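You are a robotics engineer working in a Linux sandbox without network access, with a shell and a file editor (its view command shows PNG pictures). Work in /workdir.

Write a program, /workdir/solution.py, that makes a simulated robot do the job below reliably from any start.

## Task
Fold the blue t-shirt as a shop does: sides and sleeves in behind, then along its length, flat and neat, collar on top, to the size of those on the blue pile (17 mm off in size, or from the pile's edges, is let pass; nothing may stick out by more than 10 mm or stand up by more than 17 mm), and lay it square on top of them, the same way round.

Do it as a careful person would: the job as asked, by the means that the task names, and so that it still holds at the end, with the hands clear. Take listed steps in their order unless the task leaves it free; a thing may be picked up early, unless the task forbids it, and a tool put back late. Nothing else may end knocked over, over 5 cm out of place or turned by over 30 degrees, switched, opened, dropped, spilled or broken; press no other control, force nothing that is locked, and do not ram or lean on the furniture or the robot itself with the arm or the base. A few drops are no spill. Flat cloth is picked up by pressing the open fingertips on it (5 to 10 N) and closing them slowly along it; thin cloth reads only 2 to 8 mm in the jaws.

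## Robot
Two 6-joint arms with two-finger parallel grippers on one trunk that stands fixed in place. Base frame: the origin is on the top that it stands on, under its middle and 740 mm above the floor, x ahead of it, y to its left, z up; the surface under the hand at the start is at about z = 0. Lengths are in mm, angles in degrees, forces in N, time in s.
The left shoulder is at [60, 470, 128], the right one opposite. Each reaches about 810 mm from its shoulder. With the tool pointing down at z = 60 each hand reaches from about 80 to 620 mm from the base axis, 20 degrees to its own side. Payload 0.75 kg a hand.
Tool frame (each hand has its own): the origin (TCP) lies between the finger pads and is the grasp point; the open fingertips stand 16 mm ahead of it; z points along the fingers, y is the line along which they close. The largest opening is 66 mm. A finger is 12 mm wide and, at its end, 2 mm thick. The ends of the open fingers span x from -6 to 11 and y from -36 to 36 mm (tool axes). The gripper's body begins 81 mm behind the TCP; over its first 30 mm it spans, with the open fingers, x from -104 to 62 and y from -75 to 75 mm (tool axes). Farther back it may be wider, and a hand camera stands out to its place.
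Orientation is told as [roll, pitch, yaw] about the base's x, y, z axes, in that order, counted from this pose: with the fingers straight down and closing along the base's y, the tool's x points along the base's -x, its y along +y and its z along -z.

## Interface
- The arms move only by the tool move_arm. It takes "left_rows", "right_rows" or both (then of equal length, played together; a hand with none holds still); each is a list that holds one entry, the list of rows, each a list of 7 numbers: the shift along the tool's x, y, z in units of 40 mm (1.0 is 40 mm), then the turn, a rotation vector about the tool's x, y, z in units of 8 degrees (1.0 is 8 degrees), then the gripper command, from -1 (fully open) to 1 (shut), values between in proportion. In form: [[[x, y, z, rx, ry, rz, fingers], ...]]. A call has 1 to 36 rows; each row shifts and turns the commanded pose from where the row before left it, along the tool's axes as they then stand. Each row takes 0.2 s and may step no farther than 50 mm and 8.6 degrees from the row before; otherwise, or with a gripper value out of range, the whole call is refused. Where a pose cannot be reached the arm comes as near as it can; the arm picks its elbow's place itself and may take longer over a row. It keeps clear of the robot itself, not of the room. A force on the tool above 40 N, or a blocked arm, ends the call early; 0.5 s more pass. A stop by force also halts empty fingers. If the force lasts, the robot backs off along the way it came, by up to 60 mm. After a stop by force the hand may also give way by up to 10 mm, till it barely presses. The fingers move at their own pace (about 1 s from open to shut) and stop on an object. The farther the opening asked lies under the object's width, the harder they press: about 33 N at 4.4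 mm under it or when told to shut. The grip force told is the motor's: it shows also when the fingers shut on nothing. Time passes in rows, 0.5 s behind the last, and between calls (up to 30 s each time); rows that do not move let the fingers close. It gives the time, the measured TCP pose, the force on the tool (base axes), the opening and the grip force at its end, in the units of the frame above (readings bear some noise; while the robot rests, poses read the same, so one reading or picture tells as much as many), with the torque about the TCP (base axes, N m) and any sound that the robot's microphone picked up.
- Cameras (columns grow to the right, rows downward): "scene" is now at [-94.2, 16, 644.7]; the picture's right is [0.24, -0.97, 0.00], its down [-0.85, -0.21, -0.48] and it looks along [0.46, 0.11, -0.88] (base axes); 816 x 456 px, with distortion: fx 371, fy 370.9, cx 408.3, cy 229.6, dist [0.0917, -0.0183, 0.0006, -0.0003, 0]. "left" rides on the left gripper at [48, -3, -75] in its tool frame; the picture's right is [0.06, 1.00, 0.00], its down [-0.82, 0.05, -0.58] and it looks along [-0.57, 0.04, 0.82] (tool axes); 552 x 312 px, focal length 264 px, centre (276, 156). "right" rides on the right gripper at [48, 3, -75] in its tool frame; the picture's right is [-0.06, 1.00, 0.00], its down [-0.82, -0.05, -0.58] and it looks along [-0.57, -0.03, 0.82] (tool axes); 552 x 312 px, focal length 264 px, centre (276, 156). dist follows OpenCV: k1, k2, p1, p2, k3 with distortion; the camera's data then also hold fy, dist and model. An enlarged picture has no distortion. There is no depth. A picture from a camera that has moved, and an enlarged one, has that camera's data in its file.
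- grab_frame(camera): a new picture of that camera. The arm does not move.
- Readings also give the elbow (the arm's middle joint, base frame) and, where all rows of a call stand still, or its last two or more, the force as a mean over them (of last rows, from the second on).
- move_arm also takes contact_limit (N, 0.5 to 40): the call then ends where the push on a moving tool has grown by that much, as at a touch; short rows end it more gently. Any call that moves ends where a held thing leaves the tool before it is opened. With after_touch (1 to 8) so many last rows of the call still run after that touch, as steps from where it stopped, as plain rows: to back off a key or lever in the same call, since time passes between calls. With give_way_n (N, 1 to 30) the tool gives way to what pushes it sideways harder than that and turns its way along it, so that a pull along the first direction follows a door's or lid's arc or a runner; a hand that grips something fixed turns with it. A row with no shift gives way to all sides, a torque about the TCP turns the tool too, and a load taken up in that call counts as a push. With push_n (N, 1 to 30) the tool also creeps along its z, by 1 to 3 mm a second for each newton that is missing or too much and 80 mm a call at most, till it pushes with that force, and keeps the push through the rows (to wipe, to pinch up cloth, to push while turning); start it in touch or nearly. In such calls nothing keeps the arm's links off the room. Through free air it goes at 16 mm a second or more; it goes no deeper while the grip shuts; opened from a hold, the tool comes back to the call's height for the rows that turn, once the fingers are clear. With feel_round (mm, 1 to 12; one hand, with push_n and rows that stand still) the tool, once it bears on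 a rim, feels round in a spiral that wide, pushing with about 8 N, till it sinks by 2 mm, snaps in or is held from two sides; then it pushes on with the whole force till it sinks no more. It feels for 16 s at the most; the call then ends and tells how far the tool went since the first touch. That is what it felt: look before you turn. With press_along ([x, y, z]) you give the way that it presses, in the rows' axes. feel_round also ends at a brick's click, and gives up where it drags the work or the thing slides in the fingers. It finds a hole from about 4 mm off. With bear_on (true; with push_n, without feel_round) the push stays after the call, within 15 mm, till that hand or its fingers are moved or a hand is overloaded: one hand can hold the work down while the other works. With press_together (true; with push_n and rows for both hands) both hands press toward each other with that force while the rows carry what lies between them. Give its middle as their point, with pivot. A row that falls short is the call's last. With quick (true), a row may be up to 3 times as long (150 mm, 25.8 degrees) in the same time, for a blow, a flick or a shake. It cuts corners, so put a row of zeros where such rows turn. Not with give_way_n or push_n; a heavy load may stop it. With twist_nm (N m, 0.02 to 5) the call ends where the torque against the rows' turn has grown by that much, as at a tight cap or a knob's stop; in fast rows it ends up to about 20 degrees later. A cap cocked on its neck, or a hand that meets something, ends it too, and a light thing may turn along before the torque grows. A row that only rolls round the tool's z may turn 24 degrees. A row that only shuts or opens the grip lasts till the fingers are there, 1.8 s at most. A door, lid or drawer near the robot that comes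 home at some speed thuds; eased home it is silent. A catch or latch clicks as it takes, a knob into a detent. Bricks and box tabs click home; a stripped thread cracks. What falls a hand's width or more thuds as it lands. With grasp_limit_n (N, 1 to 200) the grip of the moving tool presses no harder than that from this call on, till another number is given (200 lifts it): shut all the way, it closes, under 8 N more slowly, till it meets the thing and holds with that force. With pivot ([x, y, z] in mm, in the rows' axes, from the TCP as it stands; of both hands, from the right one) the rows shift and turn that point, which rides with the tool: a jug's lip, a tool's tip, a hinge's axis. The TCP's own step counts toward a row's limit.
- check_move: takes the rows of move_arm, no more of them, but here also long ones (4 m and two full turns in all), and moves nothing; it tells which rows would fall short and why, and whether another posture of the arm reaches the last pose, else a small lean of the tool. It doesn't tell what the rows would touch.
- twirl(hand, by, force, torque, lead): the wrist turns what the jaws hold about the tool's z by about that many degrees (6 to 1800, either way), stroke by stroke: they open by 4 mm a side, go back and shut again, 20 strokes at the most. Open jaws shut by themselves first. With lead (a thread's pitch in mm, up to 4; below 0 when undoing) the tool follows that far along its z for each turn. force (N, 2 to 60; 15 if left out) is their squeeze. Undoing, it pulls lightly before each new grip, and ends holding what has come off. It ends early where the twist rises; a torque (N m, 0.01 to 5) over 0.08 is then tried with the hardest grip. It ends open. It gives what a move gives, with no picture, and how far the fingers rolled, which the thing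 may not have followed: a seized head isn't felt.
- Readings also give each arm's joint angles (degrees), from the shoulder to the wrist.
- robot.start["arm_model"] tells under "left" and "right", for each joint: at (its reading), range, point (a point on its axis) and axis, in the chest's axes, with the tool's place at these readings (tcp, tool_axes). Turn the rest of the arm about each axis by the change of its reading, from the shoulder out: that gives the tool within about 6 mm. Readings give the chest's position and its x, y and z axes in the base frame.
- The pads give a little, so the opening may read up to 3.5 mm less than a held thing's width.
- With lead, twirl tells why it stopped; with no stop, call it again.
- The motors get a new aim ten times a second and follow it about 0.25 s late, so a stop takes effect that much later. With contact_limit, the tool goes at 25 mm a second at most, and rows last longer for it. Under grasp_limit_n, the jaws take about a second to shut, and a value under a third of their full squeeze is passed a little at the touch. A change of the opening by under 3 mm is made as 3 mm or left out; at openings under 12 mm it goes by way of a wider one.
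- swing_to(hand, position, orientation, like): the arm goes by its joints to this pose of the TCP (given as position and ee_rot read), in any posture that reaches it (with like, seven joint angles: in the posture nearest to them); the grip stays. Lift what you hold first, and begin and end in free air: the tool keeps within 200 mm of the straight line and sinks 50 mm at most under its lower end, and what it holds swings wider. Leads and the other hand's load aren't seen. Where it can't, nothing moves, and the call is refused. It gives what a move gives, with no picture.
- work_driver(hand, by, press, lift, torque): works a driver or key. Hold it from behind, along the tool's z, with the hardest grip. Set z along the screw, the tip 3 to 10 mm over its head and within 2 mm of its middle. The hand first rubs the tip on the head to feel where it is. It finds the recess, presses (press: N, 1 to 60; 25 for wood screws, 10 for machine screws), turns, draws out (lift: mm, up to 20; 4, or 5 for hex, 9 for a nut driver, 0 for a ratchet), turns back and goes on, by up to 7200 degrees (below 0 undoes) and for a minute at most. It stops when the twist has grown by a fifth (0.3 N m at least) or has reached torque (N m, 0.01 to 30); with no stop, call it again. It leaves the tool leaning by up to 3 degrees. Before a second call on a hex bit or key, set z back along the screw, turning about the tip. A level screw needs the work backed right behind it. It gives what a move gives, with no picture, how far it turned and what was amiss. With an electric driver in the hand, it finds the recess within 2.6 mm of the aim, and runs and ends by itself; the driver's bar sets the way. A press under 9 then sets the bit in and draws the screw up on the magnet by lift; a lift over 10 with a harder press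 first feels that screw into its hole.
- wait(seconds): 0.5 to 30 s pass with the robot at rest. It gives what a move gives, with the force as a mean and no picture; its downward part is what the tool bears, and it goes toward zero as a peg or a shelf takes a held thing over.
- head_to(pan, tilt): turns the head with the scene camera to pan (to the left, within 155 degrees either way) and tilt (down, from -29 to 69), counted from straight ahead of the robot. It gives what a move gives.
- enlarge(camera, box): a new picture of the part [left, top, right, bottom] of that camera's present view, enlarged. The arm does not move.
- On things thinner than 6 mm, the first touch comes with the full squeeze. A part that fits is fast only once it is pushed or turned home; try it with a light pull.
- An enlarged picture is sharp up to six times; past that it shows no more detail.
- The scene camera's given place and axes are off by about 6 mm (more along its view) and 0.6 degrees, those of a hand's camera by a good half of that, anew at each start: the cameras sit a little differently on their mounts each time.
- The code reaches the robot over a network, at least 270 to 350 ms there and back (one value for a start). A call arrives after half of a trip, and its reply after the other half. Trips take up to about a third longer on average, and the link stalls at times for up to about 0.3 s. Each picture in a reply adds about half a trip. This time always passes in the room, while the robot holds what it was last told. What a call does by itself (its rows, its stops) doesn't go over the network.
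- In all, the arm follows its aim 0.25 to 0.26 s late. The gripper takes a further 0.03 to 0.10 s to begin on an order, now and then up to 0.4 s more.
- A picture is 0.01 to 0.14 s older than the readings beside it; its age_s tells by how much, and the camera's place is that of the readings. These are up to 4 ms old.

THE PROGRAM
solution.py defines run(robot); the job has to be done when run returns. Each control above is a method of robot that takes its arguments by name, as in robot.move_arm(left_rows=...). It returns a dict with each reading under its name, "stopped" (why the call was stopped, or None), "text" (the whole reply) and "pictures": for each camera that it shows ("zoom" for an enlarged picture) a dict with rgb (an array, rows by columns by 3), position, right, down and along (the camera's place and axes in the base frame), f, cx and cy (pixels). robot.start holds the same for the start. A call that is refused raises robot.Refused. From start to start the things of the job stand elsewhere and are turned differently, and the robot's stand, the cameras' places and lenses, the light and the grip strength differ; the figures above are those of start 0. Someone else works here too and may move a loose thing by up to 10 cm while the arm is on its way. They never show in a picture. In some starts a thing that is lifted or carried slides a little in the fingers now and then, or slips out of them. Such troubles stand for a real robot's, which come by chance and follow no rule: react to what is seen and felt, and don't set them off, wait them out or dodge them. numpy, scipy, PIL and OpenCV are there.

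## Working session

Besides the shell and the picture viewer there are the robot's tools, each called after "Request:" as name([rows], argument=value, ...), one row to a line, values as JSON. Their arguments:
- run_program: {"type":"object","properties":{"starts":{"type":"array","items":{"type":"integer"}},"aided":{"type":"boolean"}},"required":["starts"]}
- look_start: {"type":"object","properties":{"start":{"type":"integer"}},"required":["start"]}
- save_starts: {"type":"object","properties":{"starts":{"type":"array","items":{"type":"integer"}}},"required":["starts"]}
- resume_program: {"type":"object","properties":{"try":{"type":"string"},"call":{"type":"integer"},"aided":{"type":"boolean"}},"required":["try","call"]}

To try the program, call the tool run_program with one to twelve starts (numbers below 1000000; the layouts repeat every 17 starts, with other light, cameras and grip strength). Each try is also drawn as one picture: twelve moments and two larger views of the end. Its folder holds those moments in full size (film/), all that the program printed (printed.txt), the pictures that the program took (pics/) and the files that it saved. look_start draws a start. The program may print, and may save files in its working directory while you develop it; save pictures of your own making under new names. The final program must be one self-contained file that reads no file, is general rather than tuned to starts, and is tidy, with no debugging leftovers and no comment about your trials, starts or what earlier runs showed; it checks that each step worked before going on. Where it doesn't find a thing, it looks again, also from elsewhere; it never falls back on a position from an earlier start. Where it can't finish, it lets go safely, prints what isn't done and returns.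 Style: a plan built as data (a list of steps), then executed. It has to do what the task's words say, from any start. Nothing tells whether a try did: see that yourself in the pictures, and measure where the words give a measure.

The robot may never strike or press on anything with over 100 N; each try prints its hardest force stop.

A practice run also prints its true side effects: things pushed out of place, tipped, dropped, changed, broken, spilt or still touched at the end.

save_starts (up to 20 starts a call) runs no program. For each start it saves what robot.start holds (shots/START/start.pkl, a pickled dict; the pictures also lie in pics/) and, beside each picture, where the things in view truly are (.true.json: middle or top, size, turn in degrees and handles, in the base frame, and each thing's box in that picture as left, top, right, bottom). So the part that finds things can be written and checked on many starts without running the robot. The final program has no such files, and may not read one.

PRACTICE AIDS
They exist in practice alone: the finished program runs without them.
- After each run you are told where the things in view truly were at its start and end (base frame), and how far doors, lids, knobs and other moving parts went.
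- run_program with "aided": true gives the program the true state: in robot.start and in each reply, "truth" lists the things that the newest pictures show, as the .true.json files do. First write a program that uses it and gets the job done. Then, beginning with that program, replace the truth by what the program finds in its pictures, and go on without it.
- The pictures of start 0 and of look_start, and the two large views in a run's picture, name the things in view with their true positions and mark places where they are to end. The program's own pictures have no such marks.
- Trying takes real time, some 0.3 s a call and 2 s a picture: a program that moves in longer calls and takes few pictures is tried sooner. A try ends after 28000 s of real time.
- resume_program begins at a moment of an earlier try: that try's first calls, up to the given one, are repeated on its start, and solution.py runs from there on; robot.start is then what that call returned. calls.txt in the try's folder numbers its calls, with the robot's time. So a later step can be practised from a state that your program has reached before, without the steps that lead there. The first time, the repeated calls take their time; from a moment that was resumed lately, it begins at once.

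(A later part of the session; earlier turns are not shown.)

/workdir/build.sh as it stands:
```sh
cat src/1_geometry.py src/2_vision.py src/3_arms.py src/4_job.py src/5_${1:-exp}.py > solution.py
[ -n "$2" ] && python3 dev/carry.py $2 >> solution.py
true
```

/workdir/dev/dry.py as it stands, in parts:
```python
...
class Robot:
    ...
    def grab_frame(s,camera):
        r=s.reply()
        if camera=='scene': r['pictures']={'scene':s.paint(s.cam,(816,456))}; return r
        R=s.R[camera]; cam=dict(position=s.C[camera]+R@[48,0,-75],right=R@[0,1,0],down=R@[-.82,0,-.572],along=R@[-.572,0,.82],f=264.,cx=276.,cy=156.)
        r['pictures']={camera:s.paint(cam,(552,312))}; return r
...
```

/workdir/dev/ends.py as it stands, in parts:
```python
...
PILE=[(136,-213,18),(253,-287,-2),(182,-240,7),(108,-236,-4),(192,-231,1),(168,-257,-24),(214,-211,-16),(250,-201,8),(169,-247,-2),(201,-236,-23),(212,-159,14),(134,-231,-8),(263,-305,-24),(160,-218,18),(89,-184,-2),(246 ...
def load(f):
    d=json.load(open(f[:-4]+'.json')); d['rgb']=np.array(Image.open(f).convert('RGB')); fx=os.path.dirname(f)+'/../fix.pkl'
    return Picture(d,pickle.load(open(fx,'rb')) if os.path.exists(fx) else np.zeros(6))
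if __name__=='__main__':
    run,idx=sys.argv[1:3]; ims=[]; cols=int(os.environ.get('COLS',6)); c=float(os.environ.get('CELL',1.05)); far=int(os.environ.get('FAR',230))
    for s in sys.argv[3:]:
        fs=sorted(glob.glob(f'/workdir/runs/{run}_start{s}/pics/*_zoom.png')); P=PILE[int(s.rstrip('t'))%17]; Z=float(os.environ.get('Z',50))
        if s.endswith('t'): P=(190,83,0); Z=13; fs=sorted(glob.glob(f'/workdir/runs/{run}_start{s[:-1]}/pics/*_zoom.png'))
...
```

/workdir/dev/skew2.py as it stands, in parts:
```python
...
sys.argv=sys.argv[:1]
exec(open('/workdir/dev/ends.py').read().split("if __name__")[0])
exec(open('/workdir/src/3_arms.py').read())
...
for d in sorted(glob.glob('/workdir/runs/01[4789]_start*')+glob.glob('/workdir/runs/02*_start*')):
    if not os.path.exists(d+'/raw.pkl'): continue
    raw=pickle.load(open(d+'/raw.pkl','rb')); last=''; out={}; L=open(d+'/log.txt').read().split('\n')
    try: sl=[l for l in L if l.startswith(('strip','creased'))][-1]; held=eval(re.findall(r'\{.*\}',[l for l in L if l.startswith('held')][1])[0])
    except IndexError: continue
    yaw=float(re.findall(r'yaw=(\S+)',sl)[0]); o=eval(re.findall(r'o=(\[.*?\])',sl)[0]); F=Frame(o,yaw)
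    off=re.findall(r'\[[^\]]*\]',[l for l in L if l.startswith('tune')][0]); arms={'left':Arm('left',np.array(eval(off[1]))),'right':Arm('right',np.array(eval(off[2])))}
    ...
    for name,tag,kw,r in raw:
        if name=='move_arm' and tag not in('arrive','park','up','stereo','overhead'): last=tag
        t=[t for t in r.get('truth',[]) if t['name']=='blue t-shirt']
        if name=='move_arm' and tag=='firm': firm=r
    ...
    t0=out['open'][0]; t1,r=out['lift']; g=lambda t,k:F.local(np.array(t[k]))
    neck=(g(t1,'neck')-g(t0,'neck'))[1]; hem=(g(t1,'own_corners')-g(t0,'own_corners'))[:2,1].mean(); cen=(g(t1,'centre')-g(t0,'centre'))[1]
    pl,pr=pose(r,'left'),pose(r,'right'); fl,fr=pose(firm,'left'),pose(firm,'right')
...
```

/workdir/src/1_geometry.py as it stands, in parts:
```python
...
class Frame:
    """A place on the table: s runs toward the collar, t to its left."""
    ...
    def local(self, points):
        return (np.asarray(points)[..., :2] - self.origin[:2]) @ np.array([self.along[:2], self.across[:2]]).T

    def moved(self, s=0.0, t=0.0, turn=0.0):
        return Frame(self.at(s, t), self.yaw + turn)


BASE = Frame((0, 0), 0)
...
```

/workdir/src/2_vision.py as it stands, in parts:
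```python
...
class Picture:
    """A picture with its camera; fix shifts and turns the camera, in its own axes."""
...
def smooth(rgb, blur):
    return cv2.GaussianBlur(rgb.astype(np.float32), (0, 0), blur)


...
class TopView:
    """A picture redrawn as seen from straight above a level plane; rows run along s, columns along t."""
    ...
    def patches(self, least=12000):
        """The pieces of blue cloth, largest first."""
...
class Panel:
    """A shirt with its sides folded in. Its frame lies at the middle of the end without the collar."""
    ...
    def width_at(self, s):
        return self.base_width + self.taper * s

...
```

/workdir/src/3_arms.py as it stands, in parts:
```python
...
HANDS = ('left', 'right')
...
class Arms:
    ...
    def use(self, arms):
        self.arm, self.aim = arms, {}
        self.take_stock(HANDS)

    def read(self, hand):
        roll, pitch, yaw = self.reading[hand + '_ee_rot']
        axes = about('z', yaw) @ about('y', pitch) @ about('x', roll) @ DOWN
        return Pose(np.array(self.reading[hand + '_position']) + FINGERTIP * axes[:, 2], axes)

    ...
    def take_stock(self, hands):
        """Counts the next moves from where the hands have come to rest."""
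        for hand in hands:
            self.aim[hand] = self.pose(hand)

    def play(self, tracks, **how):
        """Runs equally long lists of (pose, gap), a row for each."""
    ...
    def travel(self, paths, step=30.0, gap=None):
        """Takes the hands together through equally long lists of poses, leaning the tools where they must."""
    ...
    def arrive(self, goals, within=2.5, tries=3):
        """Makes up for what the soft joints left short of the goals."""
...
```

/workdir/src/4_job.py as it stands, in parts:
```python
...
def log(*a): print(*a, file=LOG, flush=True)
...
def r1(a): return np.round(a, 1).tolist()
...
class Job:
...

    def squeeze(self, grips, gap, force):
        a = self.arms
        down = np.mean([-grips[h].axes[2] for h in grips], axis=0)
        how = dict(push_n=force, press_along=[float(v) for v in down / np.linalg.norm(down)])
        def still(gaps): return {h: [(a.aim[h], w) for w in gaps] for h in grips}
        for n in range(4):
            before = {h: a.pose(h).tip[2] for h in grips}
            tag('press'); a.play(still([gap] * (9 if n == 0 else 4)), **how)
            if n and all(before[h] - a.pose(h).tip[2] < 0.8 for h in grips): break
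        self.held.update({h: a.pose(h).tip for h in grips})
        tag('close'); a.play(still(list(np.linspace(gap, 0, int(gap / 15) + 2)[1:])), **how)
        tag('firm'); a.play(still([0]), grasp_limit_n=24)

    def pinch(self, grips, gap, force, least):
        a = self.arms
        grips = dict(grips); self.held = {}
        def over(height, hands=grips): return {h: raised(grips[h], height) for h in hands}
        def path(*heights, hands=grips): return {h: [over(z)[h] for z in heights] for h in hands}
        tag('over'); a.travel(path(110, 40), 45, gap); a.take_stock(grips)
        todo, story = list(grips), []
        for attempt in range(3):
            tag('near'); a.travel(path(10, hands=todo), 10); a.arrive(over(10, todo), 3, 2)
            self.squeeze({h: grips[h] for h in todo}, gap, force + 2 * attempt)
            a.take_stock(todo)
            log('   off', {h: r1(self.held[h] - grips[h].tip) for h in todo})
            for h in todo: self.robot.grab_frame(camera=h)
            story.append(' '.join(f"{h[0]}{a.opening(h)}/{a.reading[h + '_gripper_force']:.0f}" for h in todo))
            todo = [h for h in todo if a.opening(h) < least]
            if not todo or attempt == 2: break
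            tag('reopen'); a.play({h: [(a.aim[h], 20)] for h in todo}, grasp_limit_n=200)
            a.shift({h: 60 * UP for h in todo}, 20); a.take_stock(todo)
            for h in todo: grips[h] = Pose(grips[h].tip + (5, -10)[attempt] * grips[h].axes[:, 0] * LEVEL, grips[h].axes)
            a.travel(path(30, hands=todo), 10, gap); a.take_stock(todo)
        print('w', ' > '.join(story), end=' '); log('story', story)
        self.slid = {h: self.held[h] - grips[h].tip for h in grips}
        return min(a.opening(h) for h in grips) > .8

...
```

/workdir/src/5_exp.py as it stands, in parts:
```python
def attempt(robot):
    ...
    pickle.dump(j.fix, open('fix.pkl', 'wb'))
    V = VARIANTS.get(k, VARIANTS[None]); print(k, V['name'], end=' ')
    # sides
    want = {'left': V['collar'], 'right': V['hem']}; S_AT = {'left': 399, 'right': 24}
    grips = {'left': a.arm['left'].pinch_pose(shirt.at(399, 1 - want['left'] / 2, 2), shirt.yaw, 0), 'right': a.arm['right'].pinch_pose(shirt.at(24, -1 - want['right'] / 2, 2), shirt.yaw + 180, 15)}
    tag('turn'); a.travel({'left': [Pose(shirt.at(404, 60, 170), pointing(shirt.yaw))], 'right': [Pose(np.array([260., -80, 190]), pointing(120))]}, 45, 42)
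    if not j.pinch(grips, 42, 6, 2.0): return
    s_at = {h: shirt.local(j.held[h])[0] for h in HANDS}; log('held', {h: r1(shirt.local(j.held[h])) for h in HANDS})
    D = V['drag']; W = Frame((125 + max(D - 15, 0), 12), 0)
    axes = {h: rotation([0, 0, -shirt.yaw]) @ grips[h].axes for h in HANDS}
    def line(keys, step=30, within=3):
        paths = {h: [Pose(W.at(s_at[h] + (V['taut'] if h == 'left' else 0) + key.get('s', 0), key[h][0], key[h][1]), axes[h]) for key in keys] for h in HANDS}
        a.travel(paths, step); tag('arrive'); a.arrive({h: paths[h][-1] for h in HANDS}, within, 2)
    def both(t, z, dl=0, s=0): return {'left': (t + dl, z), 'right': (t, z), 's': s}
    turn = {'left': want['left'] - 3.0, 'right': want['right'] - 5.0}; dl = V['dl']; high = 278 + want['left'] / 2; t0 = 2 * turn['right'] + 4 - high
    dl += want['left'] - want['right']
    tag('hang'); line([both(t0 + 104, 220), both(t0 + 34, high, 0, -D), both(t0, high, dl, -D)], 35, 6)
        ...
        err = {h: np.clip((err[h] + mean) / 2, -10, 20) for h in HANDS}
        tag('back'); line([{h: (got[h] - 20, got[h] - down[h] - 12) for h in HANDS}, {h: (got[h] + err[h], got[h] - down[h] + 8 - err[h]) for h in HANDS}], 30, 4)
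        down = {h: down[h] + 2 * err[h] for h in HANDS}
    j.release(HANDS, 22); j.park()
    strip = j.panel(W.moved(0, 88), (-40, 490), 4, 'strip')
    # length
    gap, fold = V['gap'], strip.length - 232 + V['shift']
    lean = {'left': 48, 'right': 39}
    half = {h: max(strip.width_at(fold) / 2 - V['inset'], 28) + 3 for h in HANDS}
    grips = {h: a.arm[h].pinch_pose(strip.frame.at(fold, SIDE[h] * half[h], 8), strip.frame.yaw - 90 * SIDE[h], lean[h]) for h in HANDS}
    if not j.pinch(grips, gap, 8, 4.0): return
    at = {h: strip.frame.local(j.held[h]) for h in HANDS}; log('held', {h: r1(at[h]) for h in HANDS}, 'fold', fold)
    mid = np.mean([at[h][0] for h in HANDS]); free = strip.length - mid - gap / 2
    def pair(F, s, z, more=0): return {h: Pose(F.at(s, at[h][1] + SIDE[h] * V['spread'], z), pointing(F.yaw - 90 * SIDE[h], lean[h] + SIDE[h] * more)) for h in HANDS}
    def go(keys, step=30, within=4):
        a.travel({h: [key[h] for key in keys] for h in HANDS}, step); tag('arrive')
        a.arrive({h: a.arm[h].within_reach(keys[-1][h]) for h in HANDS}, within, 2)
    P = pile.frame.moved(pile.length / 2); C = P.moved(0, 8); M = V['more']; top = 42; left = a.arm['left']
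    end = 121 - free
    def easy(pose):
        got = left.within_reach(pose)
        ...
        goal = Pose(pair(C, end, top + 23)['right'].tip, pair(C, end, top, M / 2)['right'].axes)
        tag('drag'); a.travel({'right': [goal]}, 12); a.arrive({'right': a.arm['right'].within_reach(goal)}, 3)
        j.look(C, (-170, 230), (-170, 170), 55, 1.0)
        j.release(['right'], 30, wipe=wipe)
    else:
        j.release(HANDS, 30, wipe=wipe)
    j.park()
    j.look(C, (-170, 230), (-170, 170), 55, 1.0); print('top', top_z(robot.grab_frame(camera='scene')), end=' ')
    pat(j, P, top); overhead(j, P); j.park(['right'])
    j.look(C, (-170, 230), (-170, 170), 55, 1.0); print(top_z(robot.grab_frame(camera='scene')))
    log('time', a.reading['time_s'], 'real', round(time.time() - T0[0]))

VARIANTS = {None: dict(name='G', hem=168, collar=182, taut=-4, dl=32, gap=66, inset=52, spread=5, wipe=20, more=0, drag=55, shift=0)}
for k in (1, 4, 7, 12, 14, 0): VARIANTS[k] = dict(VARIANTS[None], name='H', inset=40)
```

View /tmp/t.png

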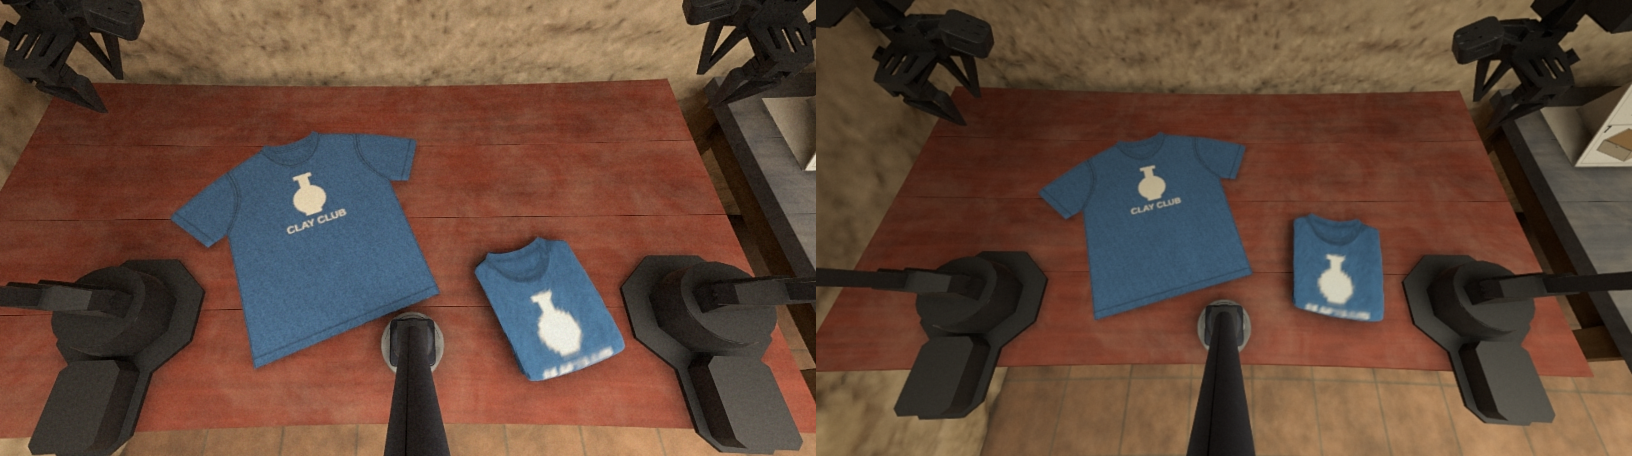

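View /workdir/runs/019_start50/film.png

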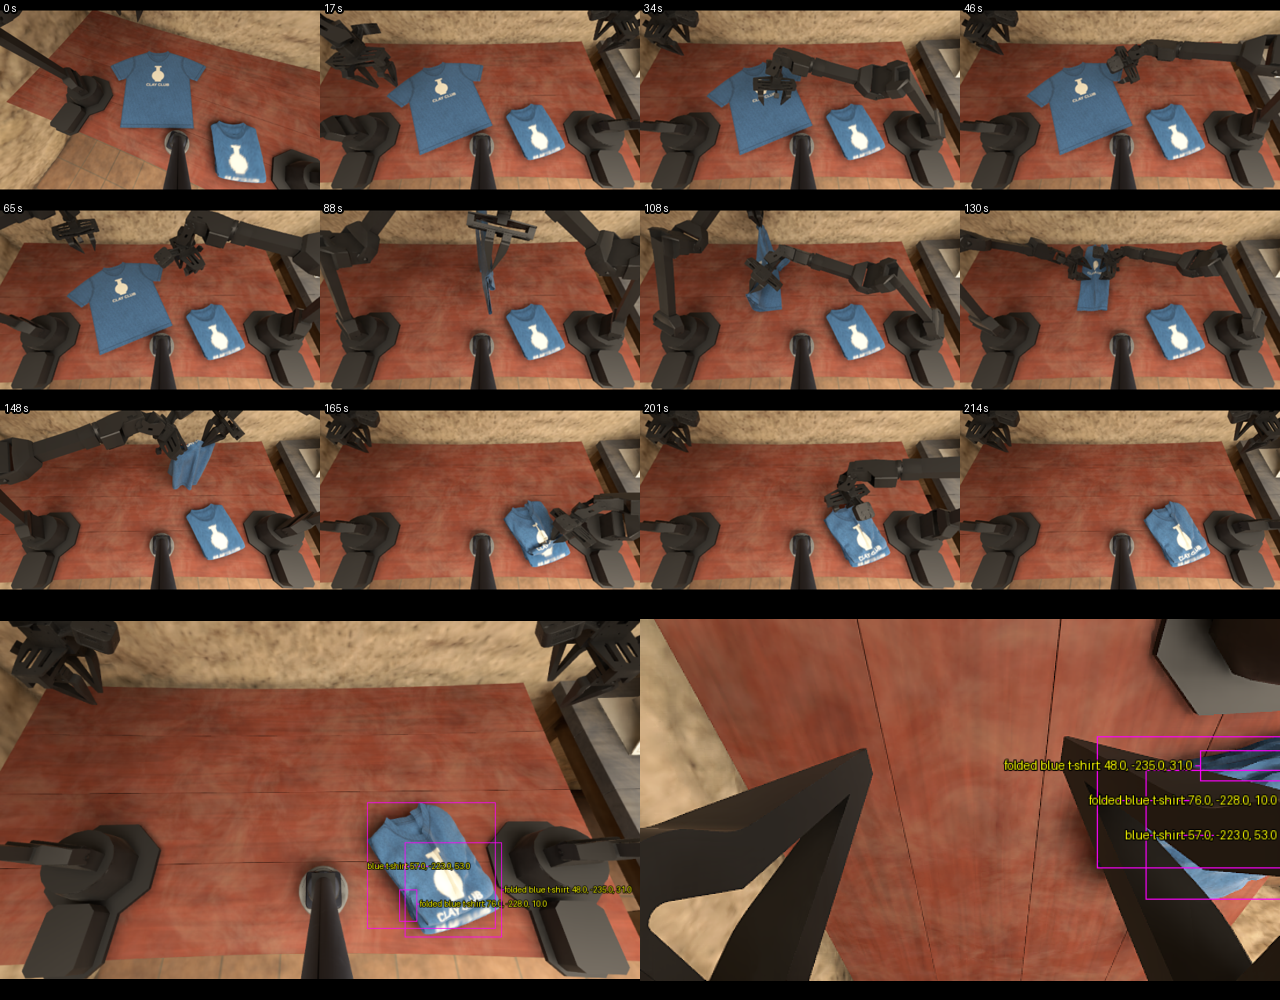

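```bash
cd /workdir && cat > dev/prof.py <<'E'
"""prof.py run... : width profile of the packet from the overhead picture, with strip widths and grips"""
import sys,pickle,os,re,glob,numpy as np,cv2
runs=sys.argv[1:]; sys.argv=sys.argv[:1]
exec(open('/workdir/dev/ends.py').read().split("if __name__")[0])
for run in runs:
  A=[]
  for d in sorted(glob.glob(f'/workdir/runs/{run}_start*'),key=lambda d:int(d.split('start')[1])):
    if not os.path.exists(d+'/over.pkl'): continue
    raw=pickle.load(open(d+'/raw.pkl','rb')); T=[r[3]['truth'] for r in raw if len(r[3].get('truth',[]))>2][-1]
    P=max([t for t in T if t['name'].startswith('folded')],key=lambda t:t['centre'][2]); F=Frame(P['centre'],P['yaw']+90); S=[t for t in T if t['name']=='blue t-shirt'][0]
    p=TopView(Picture(pickle.load(open(d+'/over.pkl','rb'))),F,(-160,160),(-150,150),52,1).patches()[0]; e=F.local(p.edge)
    s0=np.median(e[(abs(e[:,1])<50)&(e[:,0]<0),0]); w=[np.ptp(e[abs(e[:,0]-s0-s)<2,1]) for s in (20,60,105,150,185)]
    L=open(d+'/log.txt').read().split('\n'); sl=[l for l in L if l.startswith('strip')][0]; yaw=float(re.findall(r'yaw=(\S+)',sl)[0]); o=eval(re.findall(r'o=(\[.*?\])',sl)[0])
    held=eval(re.findall(r'\{.*\}',[l for l in L if l.startswith('held')][1])[0])
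    last='';zs=iter(sorted(glob.glob(d+'/pics/*_zoom.png')));out={}
    for name,tag,kw,r in raw:
        if name=='move_arm' and tag not in('arrive','park','up','stereo','overhead'): last=tag
        if name=='enlarge':
            z=next(zs); t=[t for t in r.get('truth',[]) if t['name']=='blue t-shirt']
            if t and last not in out: out[last]=(t[0],z)
    q=Panel(TopView(load(out['open'][1]),Frame(o,yaw),(-40,480),(-140,140),4,1).patches()[0],yaw); ws=[np.ptp(q.edge[abs(q.edge[:,0]-s)<3,1]) for s in (25,120,215,300,385)]
    tips=q.frame.local(np.array(out['open'][0]['own_corners']))
    k=F.local(np.array(S['corners'])); c=F.local(np.array(S['centre']))
    row=np.r_[ws,held['left'],held['right'][1],tips[2],tips[3],w,e[:,0].max()-s0,c,S['top_z']]; A.append(row)
    fmt='strip %3.0f %3.0f %3.0f %3.0f %3.0f | grip s%3.0f t%+3.0f%+4.0f | tipR %3.0f%+4.0f tipL %3.0f%+4.0f | packet %3.0f %3.0f %3.0f %3.0f %3.0f len %3.0f | c%+3.0f%+3.0f top %2.0f'
    print(d.split('start')[1].rjust(4),open(d+'/printed.txt').read().split()[1],fmt%tuple(row))
  print(' avg  ',fmt%tuple(np.mean(A,0)))
E
python3 dev/prof.py 017 018 019
```

```text
  17 A strip 151 159 165 167 156 | grip s215 t+25 -28 | tipR 357 +49 tipL 345 -76 | packet 159 157 174 184 187 len 233 | c +0 -5 top 71
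  18 A strip 155 165 173 172 167 | grip s212 t+30 -30 | tipR 351 +66 tipL 328 -71 | packet 175 184 168 199 204 len 231 | c-13 -6 top 73
  19 B strip 167 172 173 171 163 | grip s215 t+32 -32 | tipR 349 +40 tipL 317 -77 | packet 169 185 173 199 209 len 231 | c -5-18 top 74
  20 B strip 155 159 163 165 158 | grip s212 t+28 -24 | tipR 352 +68 tipL 333 -77 | packet 158 170 184 197 207 len 227 | c-14 +2 top 72
  21 C strip 164 169 175 174 170 | grip s206 t+34 -31 | tipR 344 +61 tipL 322 -68 | packet 177 176 205 207 210 len 236 | c -8 -2 top 77
  22 A strip 156 164 173 175 171 | grip s222 t+30 -29 | tipR 356 +58 tipL 338 -64 | packet 168 182 197 208 203 len 231 | c-11 -3 top 72
  23 B strip 157 162 172 175 168 | grip s206 t+30 -30 | tipR 353 +59 tipL 336 -59 | packet 165 181 195 216 217 len 231 | c -5 -1 top 71
  24 C strip 168 169 172 173 166 | grip s205 t+33 -33 | tipR 357 +62 tipL 330 -72 | packet 175 152 175 191 190 len 239 | c -5 -1 top 70
  25 A strip 153 160 165 165 161 | grip s212 t+29 -27 | tipR 335 +74 tipL 320 -65 | packet 154 167 178 185 190 len 225 | c -1 +2 top 70
  26 C strip 158 163 169 170 162 | grip s210 t+30 -31 | tipR 350 +45 tipL 335 -72 | packet 173 176 185 192 186 len 230 | c-11 -0 top 78
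  27 B strip 160 166 173 171 162 | grip s216 t+31 -30 | tipR 348 +51 tipL 325 -68 | packet 170 138 158 185 201 len 221 | c-13 -7 top 79
  30 C strip 158 164 170 170 173 | grip s204 t+32 -31 | tipR 351 +56 tipL 340 -76 | packet 169 173 172 197 202 len 239 | c -6 +3 top 69
 avg   strip 159 164 170 171 165 | grip s211 t+30 -30 | tipR 350 +57 tipL 331 -70 | packet 168 170 180 197 200 len 231 | c -8 -3 top 73
  35 D strip 156 162 171 171 165 | grip s234 t+26 -27 | tipR 347 +66 tipL 329 -67 | packet 175 174 179 182 180 len 231 | c +4 +3 top 73
  36 E strip 166 168 169 167 163 | grip s215 t+26 -28 | tipR 343 +51 tipL 295 -48 | packet 169 169 175 182 181 len 233 | c-19 -1 top 79
  37 E strip 164 165 165 165 161 | grip s210 t+25 -22 | tipR 349 +76 tipL 313 -58 | packet 162 174 188 198 200 len 232 | c -7 -4 top 73
  38 F strip 155 156 160 158 152 | grip s208 t+22 -23 | tipR 351 +61 tipL 288 -51 | packet 165 174 187 197 196 len 240 | c -1 +7 top 73
  39 D strip 153 157 163 166 158 | grip s235 t+22 -23 | tipR 351 +52 tipL 318 -50 | packet 170 179 183 187 182 len 235 | c +8+11 top 74
  40 E strip 164 165 168 165 160 | grip s208 t+24 -24 | tipR 347 +67 tipL 318 -68 | packet 165 170 177 183 185 len 232 | c -5 +4 top 72
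  41 F strip 162 161 161 159 155 | grip s211 t+22 -23 | tipR 352 +57 tipL 285 -35 | packet 167 168 176 187 189 len 232 | c -6 +1 top 75
  42 D strip 146 150 155 159 148 | grip s242 t+23 -21 | tipR 344 +40 tipL 325 -74 | packet 161 164 169 174 176 len 239 | c +9 -2 top 76
  43 F strip 158 161 166 165 160 | grip s217 t+23 -25 | tipR 352 +56 tipL 295 -28 | packet 172 174 182 174 175 len 227 | c -6 +1 top 75
  44 E strip 159 162 164 163 152 | grip s213 t+21 -24 | tipR 351 +64 tipL 299 -47 | packet 163 169 181 188 189 len 228 | c-12 +1 top 74
  47 F strip 161 164 166 167 161 | grip s210 t+25 -25 | tipR 348 +63 tipL 296 -45 | packet 165 175 188 196 201 len 235 | c -5 +2 top 72
  49 D strip 164 165 168 171 173 | grip s228 t+26 -28 | tipR 340 +50 tipL 329 -71 | packet 166 168 176 183 183 len 230 | c+11 +1 top 77
 avg   strip 159 161 165 165 159 | grip s219 t+24 -24 | tipR 348 +59 tipL 307 -54 | packet 167 172 180 186 186 len 233 | c -2 +2 top 74
  45 G strip 167 169 171 173 173 | grip s209 t+29 -23 | tipR 362 +57 tipL 314 -29 | packet 170 175 187 198 203 len 227 | c-10 +7 top 69
  46 H strip 164 163 169 169 167 | grip s213 t+37 -37 | tipR 360 +57 tipL 294 -24 | packet 172 178 185 199 203 len 235 | c-13+14 top 81
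  48 H strip 162 169 175 177 173 | grip s215 t+38 -42 | tipR 362 +53 tipL 298 -38 | packet 170 178 191 198 196 len 229 | c -4 -0 top 70
  50 G strip 148 154 156 151 137 | grip s216 t+21 -21 | tipR 359  +4 tipL 314 -74 | packet 161 167 181 193 195 len 242 | c+12 +8 top 78
  51 H strip 159 165 172 177 178 | grip s212 t+39 -38 | tipR 364 +56 tipL 322 -49 | packet 167 180 192 204 207 len 232 | c +7 -4 top 71
  52 H strip 164 169 173 176 169 | grip s214 t+41 -42 | tipR 345 +60 tipL 288 -32 | packet 174 180 192 205 207 len 228 | c-13 +6 top 70
  53 G strip 164 179 190 188 179 | grip s210 t+35 -34 | tipR 349 +45 tipL 309 -52 | packet 192 189 200 211 208 len 235 | c -5 -3 top 73
  55 H strip 176 179 176 174 165 | grip s214 t+41 -43 | tipR 358 +48 tipL 277 -30 | packet 186 185 198 208 209 len 231 | c -9 -2 top 74
  56 G strip 163 165 171 173 173 | grip s210 t+28 -27 | tipR 360 +55 tipL 301 -41 | packet 175 183 195 207 210 len 246 | c -5 +9 top 75
  58 H strip 166 171 176 176 170 | grip s210 t+42 -41 | tipR 351 +58 tipL 307 -49 | packet 172 180 193 208 207 len 230 | c -9 +3 top 74
  59 G strip 163 172 180 180 170 | grip s211 t+30 -30 | tipR 342 +67 tipL 309 -53 | packet 180 185 197 213 213 len 234 | c-12 -2 top 70
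  66 G strip 170 175 184 185 184 | grip s209 t+32 -33 | tipR 340 +54 tipL 320 -35 | packet 181 184 194 205 202 len 229 | c-12 +5 top 71
 avg   strip 164 169 174 175 170 | grip s212 t+34 -34 | tipR 354 +51 tipL 304 -42 | packet 175 180 192 204 205 len 233 | c -6 +3 top 73
```

```bash
cd /workdir && cat > dev/capture.py <<'E'
import sys,pickle,os,re,glob,numpy as np,cv2
runs=sys.argv[1:]; sys.argv=sys.argv[:1]
exec(open('/workdir/dev/ends.py').read().split("if __name__")[0])
import matplotlib; matplotlib.use('Agg'); import matplotlib.pyplot as plt
fig,ax=plt.subplots(2,2,figsize=(13,8))
for run in runs:
  A=[]
  for d in sorted(glob.glob(f'/workdir/runs/{run}_start*')):
    raw=pickle.load(open(d+'/raw.pkl','rb')); L=open(d+'/log.txt').read().split('\n')
    try: sl=[l for l in L if l.startswith('strip')][0]; held=eval(re.findall(r'\{.*\}',[l for l in L if l.startswith('held')][1])[0])
    except IndexError: continue
    yaw=float(re.findall(r'yaw=(\S+)',sl)[0]); o=eval(re.findall(r'o=(\[.*?\])',sl)[0]); F=Frame(o,yaw); last='';out={}
    for name,tag,kw,r in raw:
        if name=='move_arm' and tag not in('arrive','park','up','stereo','overhead'): last=tag
        t=[t for t in r.get('truth',[]) if t['name']=='blue t-shirt']
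        if name=='enlarge' and t and last not in out: out[last]=t[0]
    if 'lift' not in out: continue
    t0,t1,t2=out['open'],out['lift'],out.get('pat',out['lay'])
    F0=F.moved(0,F.local(np.array(t0['centre']))[1]); a=F0.local(np.array(t0['own_corners'])); gs=(held['left'][0]+held['right'][0])/2-(F.local(np.array(t0['own_corners']))[:2,0].mean()*0)
    T=[r[3]['truth'] for r in raw if len(r[3].get('truth',[]))>2][-1]; P=max([t for t in T if t['name'].startswith('folded')],key=lambda t:t['centre'][2]); G=Frame(t2['centre'],P['yaw']+90)
    n0=F0.local(np.array(t0['neck']))[1]; n2=G.local(np.array(t2['neck']))[1]; c=G.local(np.array(t2['own_corners']))
    A.append([a[2,0]-held['left'][0],a[3,0]-held['right'][0],(a[2,1]-n0)-(c[2,1]-n2),(c[3,1]-n2)-(a[3,1]-n0),held['left'][1],-held['right'][1]])
  A=np.array(A)
  for i in (0,1): ax[0,i].scatter(A[:,i],A[:,2+i],label=run); ax[1,i].scatter(A[:,4+i],A[:,2+i]); ax[0,i].set_title(['right','left'][i]+' sleeve: outward move vs tip s - grip s'); ax[1,i].set_title('vs opposite grip t'); ax[0,i].grid(True); ax[1,i].grid(True)
ax[0,0].legend(); plt.tight_layout(); plt.savefig('/tmp/t.png',dpi=90)
E
python3 dev/capture.py 014 017 018 019
```

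```text
Traceback (most recent call last):
  File "/workdir/dev/capture.py", line 4, in <module>
    import matplotlib; matplotlib.use('Agg'); import matplotlib.pyplot as plt
    ^^^^^^^^^^^^^^^^^
ModuleNotFoundError: No module named 'matplotlib'
```

View /tmp/t.png

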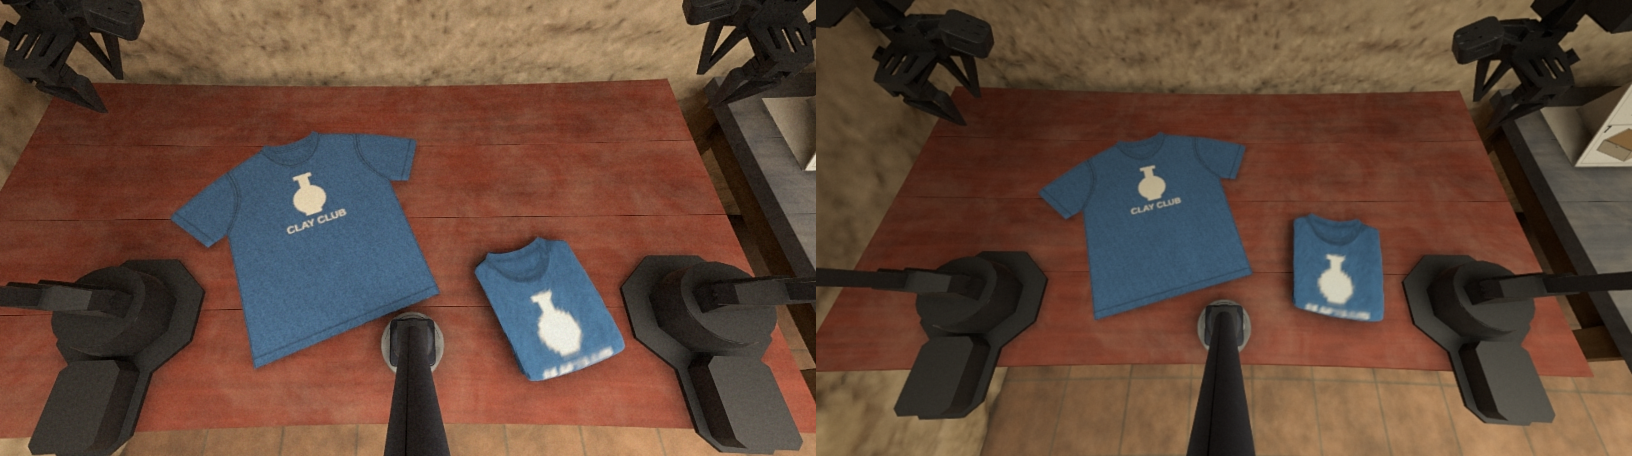

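```bash
cd /workdir && python3 - <<'E'
s=open('dev/capture.py').read()
s=s.replace("import matplotlib; matplotlib.use('Agg'); import matplotlib.pyplot as plt\nfig,ax=plt.subplots(2,2,figsize=(13,8))\n","A=[]\n").replace("  A=[]\n  for d","  for d")
s=s[:s.index("  A=np.array(A)")].replace("-held['right'][1]])","-held['right'][1],int(run),a[2,1],-a[3,1]])")+"""A=np.array(A)
for i,n in enumerate(('right','left')):
    print(n,'(tip s - grip s, move, opposite grip t, tip t, run)'); print('  '.join('%d:%+d(%d,%d,r%d)'%(r[i],r[2+i],r[4+i],r[7+i],r[6]) for r in A[np.argsort(A[:,i])]))
"""
open('dev/capture.py','w').write(s)
E
python3 dev/capture.py 014 017 018 019; python3 - <<'E'
import sys,glob,numpy as np
sys.argv=sys.argv[:1]
exec(open('/workdir/dev/ends.py').read().split("if __name__")[0])
ims=[]
for s in (52,53,56,58):
    z=sorted(glob.glob(f'/workdir/runs/019_start{s}/pics/*_zoom.png'))[2]; P=PILE[s%17]
    im=TopView(load(z),Frame(P[:2],P[2]),(-140,140),(-120,120),36,.6).rgb.copy(); px=lambda s_,t_:(int((t_+120)/.6),int((s_+140)/.6))
    cv2.rectangle(im,px(-114.5,-94.5),px(114.5,94.5),(255,255,0),1); ims.append(im[::-1,::-1])
Image.fromarray(np.hstack(ims)).save('/tmp/t.png')
E
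```

```text
right (tip s - grip s, move, opposite grip t, tip t, run)
102:-12(22,37,r18)  111:+5(25,52,r18)  112:-1(26,65,r18)  116:-7(22,54,r18)  120:+18(39,49,r14)  122:+4(29,67,r17)  125:+28(40,47,r14)  128:+3(25,57,r18)  128:+26(36,54,r14)  130:+26(30,62,r19)  130:+49(40,59,r19)  131:+22(32,56,r19)  131:+12(30,53,r17)  133:+18(32,49,r17)  134:+10(29,60,r17)  134:+14(23,59,r18)  137:+8(33,50,r14)  137:+32(40,45,r14)  137:+21(20,68,r18)  138:+42(27,57,r14)  138:+16(24,64,r18)  138:+31(33,64,r17)  138:+10(25,71,r18)  138:+15(35,52,r19)  138:+19(47,49,r14)  139:+45(29,65,r17)  139:+27(23,66,r18)  139:+26(28,69,r17)  139:+31(43,30,r14)  139:-1(30,50,r17)  140:+18(42,61,r19)  141:+26(49,50,r14)  141:+13(22,57,r18)  141:-18(24,54,r17)  143:+28(22,64,r18)  143:+15(21,16,r19)  144:+38(28,51,r14)  144:+21(41,50,r19)  146:+34(29,58,r17)  146:+15(38,56,r19)  147:+26(42,25,r14)  147:+7(31,59,r17)  147:+17(51,45,r14)  147:+17(37,53,r19)  150:+47(27,54,r19)  152:+39(32,64,r17)  152:+31(39,58,r19)  153:+35(28,56,r19)
left (tip s - grip s, move, opposite grip t, tip t, run)
64:+50(43,27,r19)  75:+8(23,34,r18)  77:+1(41,31,r19)  79:-28(24,24,r18)  79:+38(27,40,r18)  80:-16(22,46,r18)  81:+47(37,27,r19)  82:-6(22,47,r18)  83:+38(42,33,r19)  85:+21(21,75,r18)  86:+0(24,42,r18)  86:+21(25,44,r18)  92:+9(27,67,r18)  93:+9(27,40,r19)  97:+27(41,44,r19)  99:+48(29,57,r19)  99:+5(20,61,r19)  99:+62(22,62,r18)  99:+37(38,49,r14)  100:+54(33,44,r19)  100:+24(27,69,r18)  103:+45(32,67,r17)  104:-11(23,29,r19)  107:+14(32,32,r19)  108:+42(30,65,r17)  108:+74(41,42,r14)  108:+27(26,70,r17)  110:+41(38,47,r19)  111:+14(23,69,r18)  111:+78(32,42,r14)  112:+21(36,47,r14)  113:+66(43,43,r14)  115:+38(39,37,r14)  116:+70(30,70,r17)  117:+96(31,63,r17)  118:+43(28,62,r17)  118:+38(24,74,r17)  122:+95(41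,26,r14)  124:+82(32,69,r17)  126:+40(28,58,r14)  126:+37(28,61,r14)  126:+65(31,66,r17)  127:+50(49,42,r14)  130:+85(49,32,r14)  130:+45(29,59,r17)  130:+40(27,70,r17)  131:+27(46,39,r14)  137:+35(30,73,r17)
```

View /tmp/t.png

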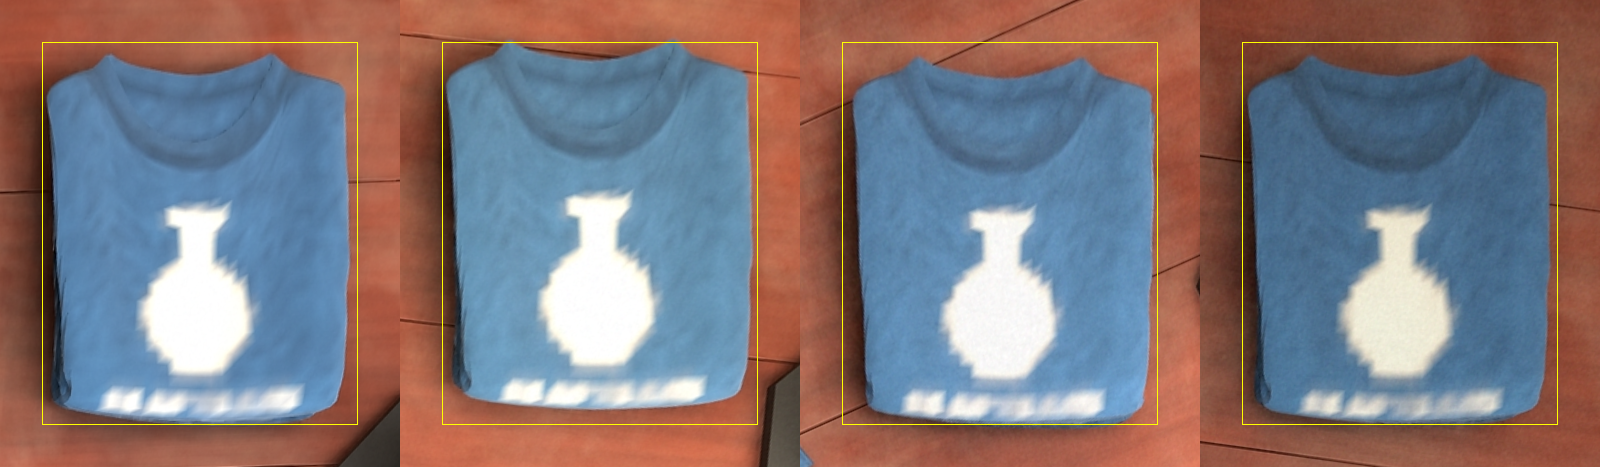

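```bash
cd /workdir && python3 - <<'E'
s=open('src/4_job.py').read()
s=s.replace("    def squeeze(self, grips, gap, force):","    def squeeze(self, grips, gap, force, to=0):")
s=s.replace("""        tag('close'); a.play(still(list(np.linspace(gap, 0, int(gap / 15) + 2)[1:])), **how)
        tag('firm'); a.play(still([0]), grasp_limit_n=24)
""","""        tag('close'); a.play(still(list(np.linspace(gap, to, int((gap - to) / 15) + 2)[1:])), **how)
        if not to: tag('firm'); a.play(still([0]), grasp_limit_n=24)
""")
s=s.replace("    def pinch(self, grips, gap, force, least):","    def pinch(self, grips, gap, force, least, first=None):")
s=s.replace("""        todo, story = list(grips), []
""","""        todo, story = list(grips), []
        if first:
            tag('near'); a.travel(path(10), 10); a.arrive(over(10), 3, 2)
            self.squeeze(grips, gap, force, first); a.take_stock(grips)
            log('   first', {h: r1(self.held[h] - grips[h].tip) for h in todo})
            tag('ease'); a.travel(path(20), 10); a.play({h: [(a.aim[h], gap)] for h in grips}); a.take_stock(grips)
            self.robot.grab_frame(camera='right')
""")
open('src/4_job.py','w').write(s)
s=open('src/5_exp.py').read()
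s=s.replace("W = Frame((125 + max(D - 15, 0), 12), 0)","W = Frame((125 + D / 5, 12), 0)")
s=s.replace("half = {h: max(strip.width_at(fold) / 2 - V['inset'], 28) + 3 for h in HANDS}","half = {h: V['half'] for h in HANDS}; span = 2 * gap - V['first']")
s=s.replace("if not j.pinch(grips, gap, 8, 4.0): return","if not j.pinch(grips, gap, 8, 4.0, V['first']): return")
s=s.replace("free = strip.length - mid - gap / 2","free = strip.length - mid - span / 2")
s=s[:s.index("VARIANTS = {")]+"""VARIANTS = {None: dict(name='I', hem=158, collar=174, taut=-4, dl=12, gap=66, half=31, first=24, spread=5, wipe=40, more=0, drag=0, shift=5)}
for k in (1, 4, 7, 12, 14, 0): VARIANTS[k] = dict(VARIANTS[None], name='J', first=34, drag=25, dl=20, wipe=36)
"""
open('src/5_exp.py','w').write(s)
E
sh build.sh && timeout 500 python3 dev/dry.py 0 3 11 12 13 14 16 2>&1 | grep short; python3 - <<'E'
import sys,glob,pickle,numpy as np
sys.argv=sys.argv[:1]
exec(open('/workdir/dev/ends.py').read().split("if __name__")[0])
out=[]
for k in range(17):
    st=pickle.load(open(f'/workdir/shots/{k}/start.pkl','rb')); v=TopView(Picture(st['pictures']['scene']),BASE,(480,820),(0,300),0,2)
    g=smooth(v.rgb,1.5); prof=np.median(g[...,1]/(g[...,0]+1),axis=1); out.append(int(v.s[np.argmax(np.diff(prof)[40:])+40]))
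print(out)
E
```

```text
w l6/0 r6/0 short 42 start 128 aside 8
w l6/0 r6/0 short 28 start 128 aside 8
w l6/0 r6/0 short 0 start 128 aside 8
w l6/0 r6/0 short 0 start 106 aside 82
w l6/0 r6/0 short 0 start 128 aside 8
w l6/0 r6/0 short 42 start 128 aside 8
w l6/0 r6/0 short 100 start 128 aside 8
[670, 666, 656, 662, 664, 666, 650, 648, 588, 674, 658, 644, 654, 652, 650, 586, 620]
```

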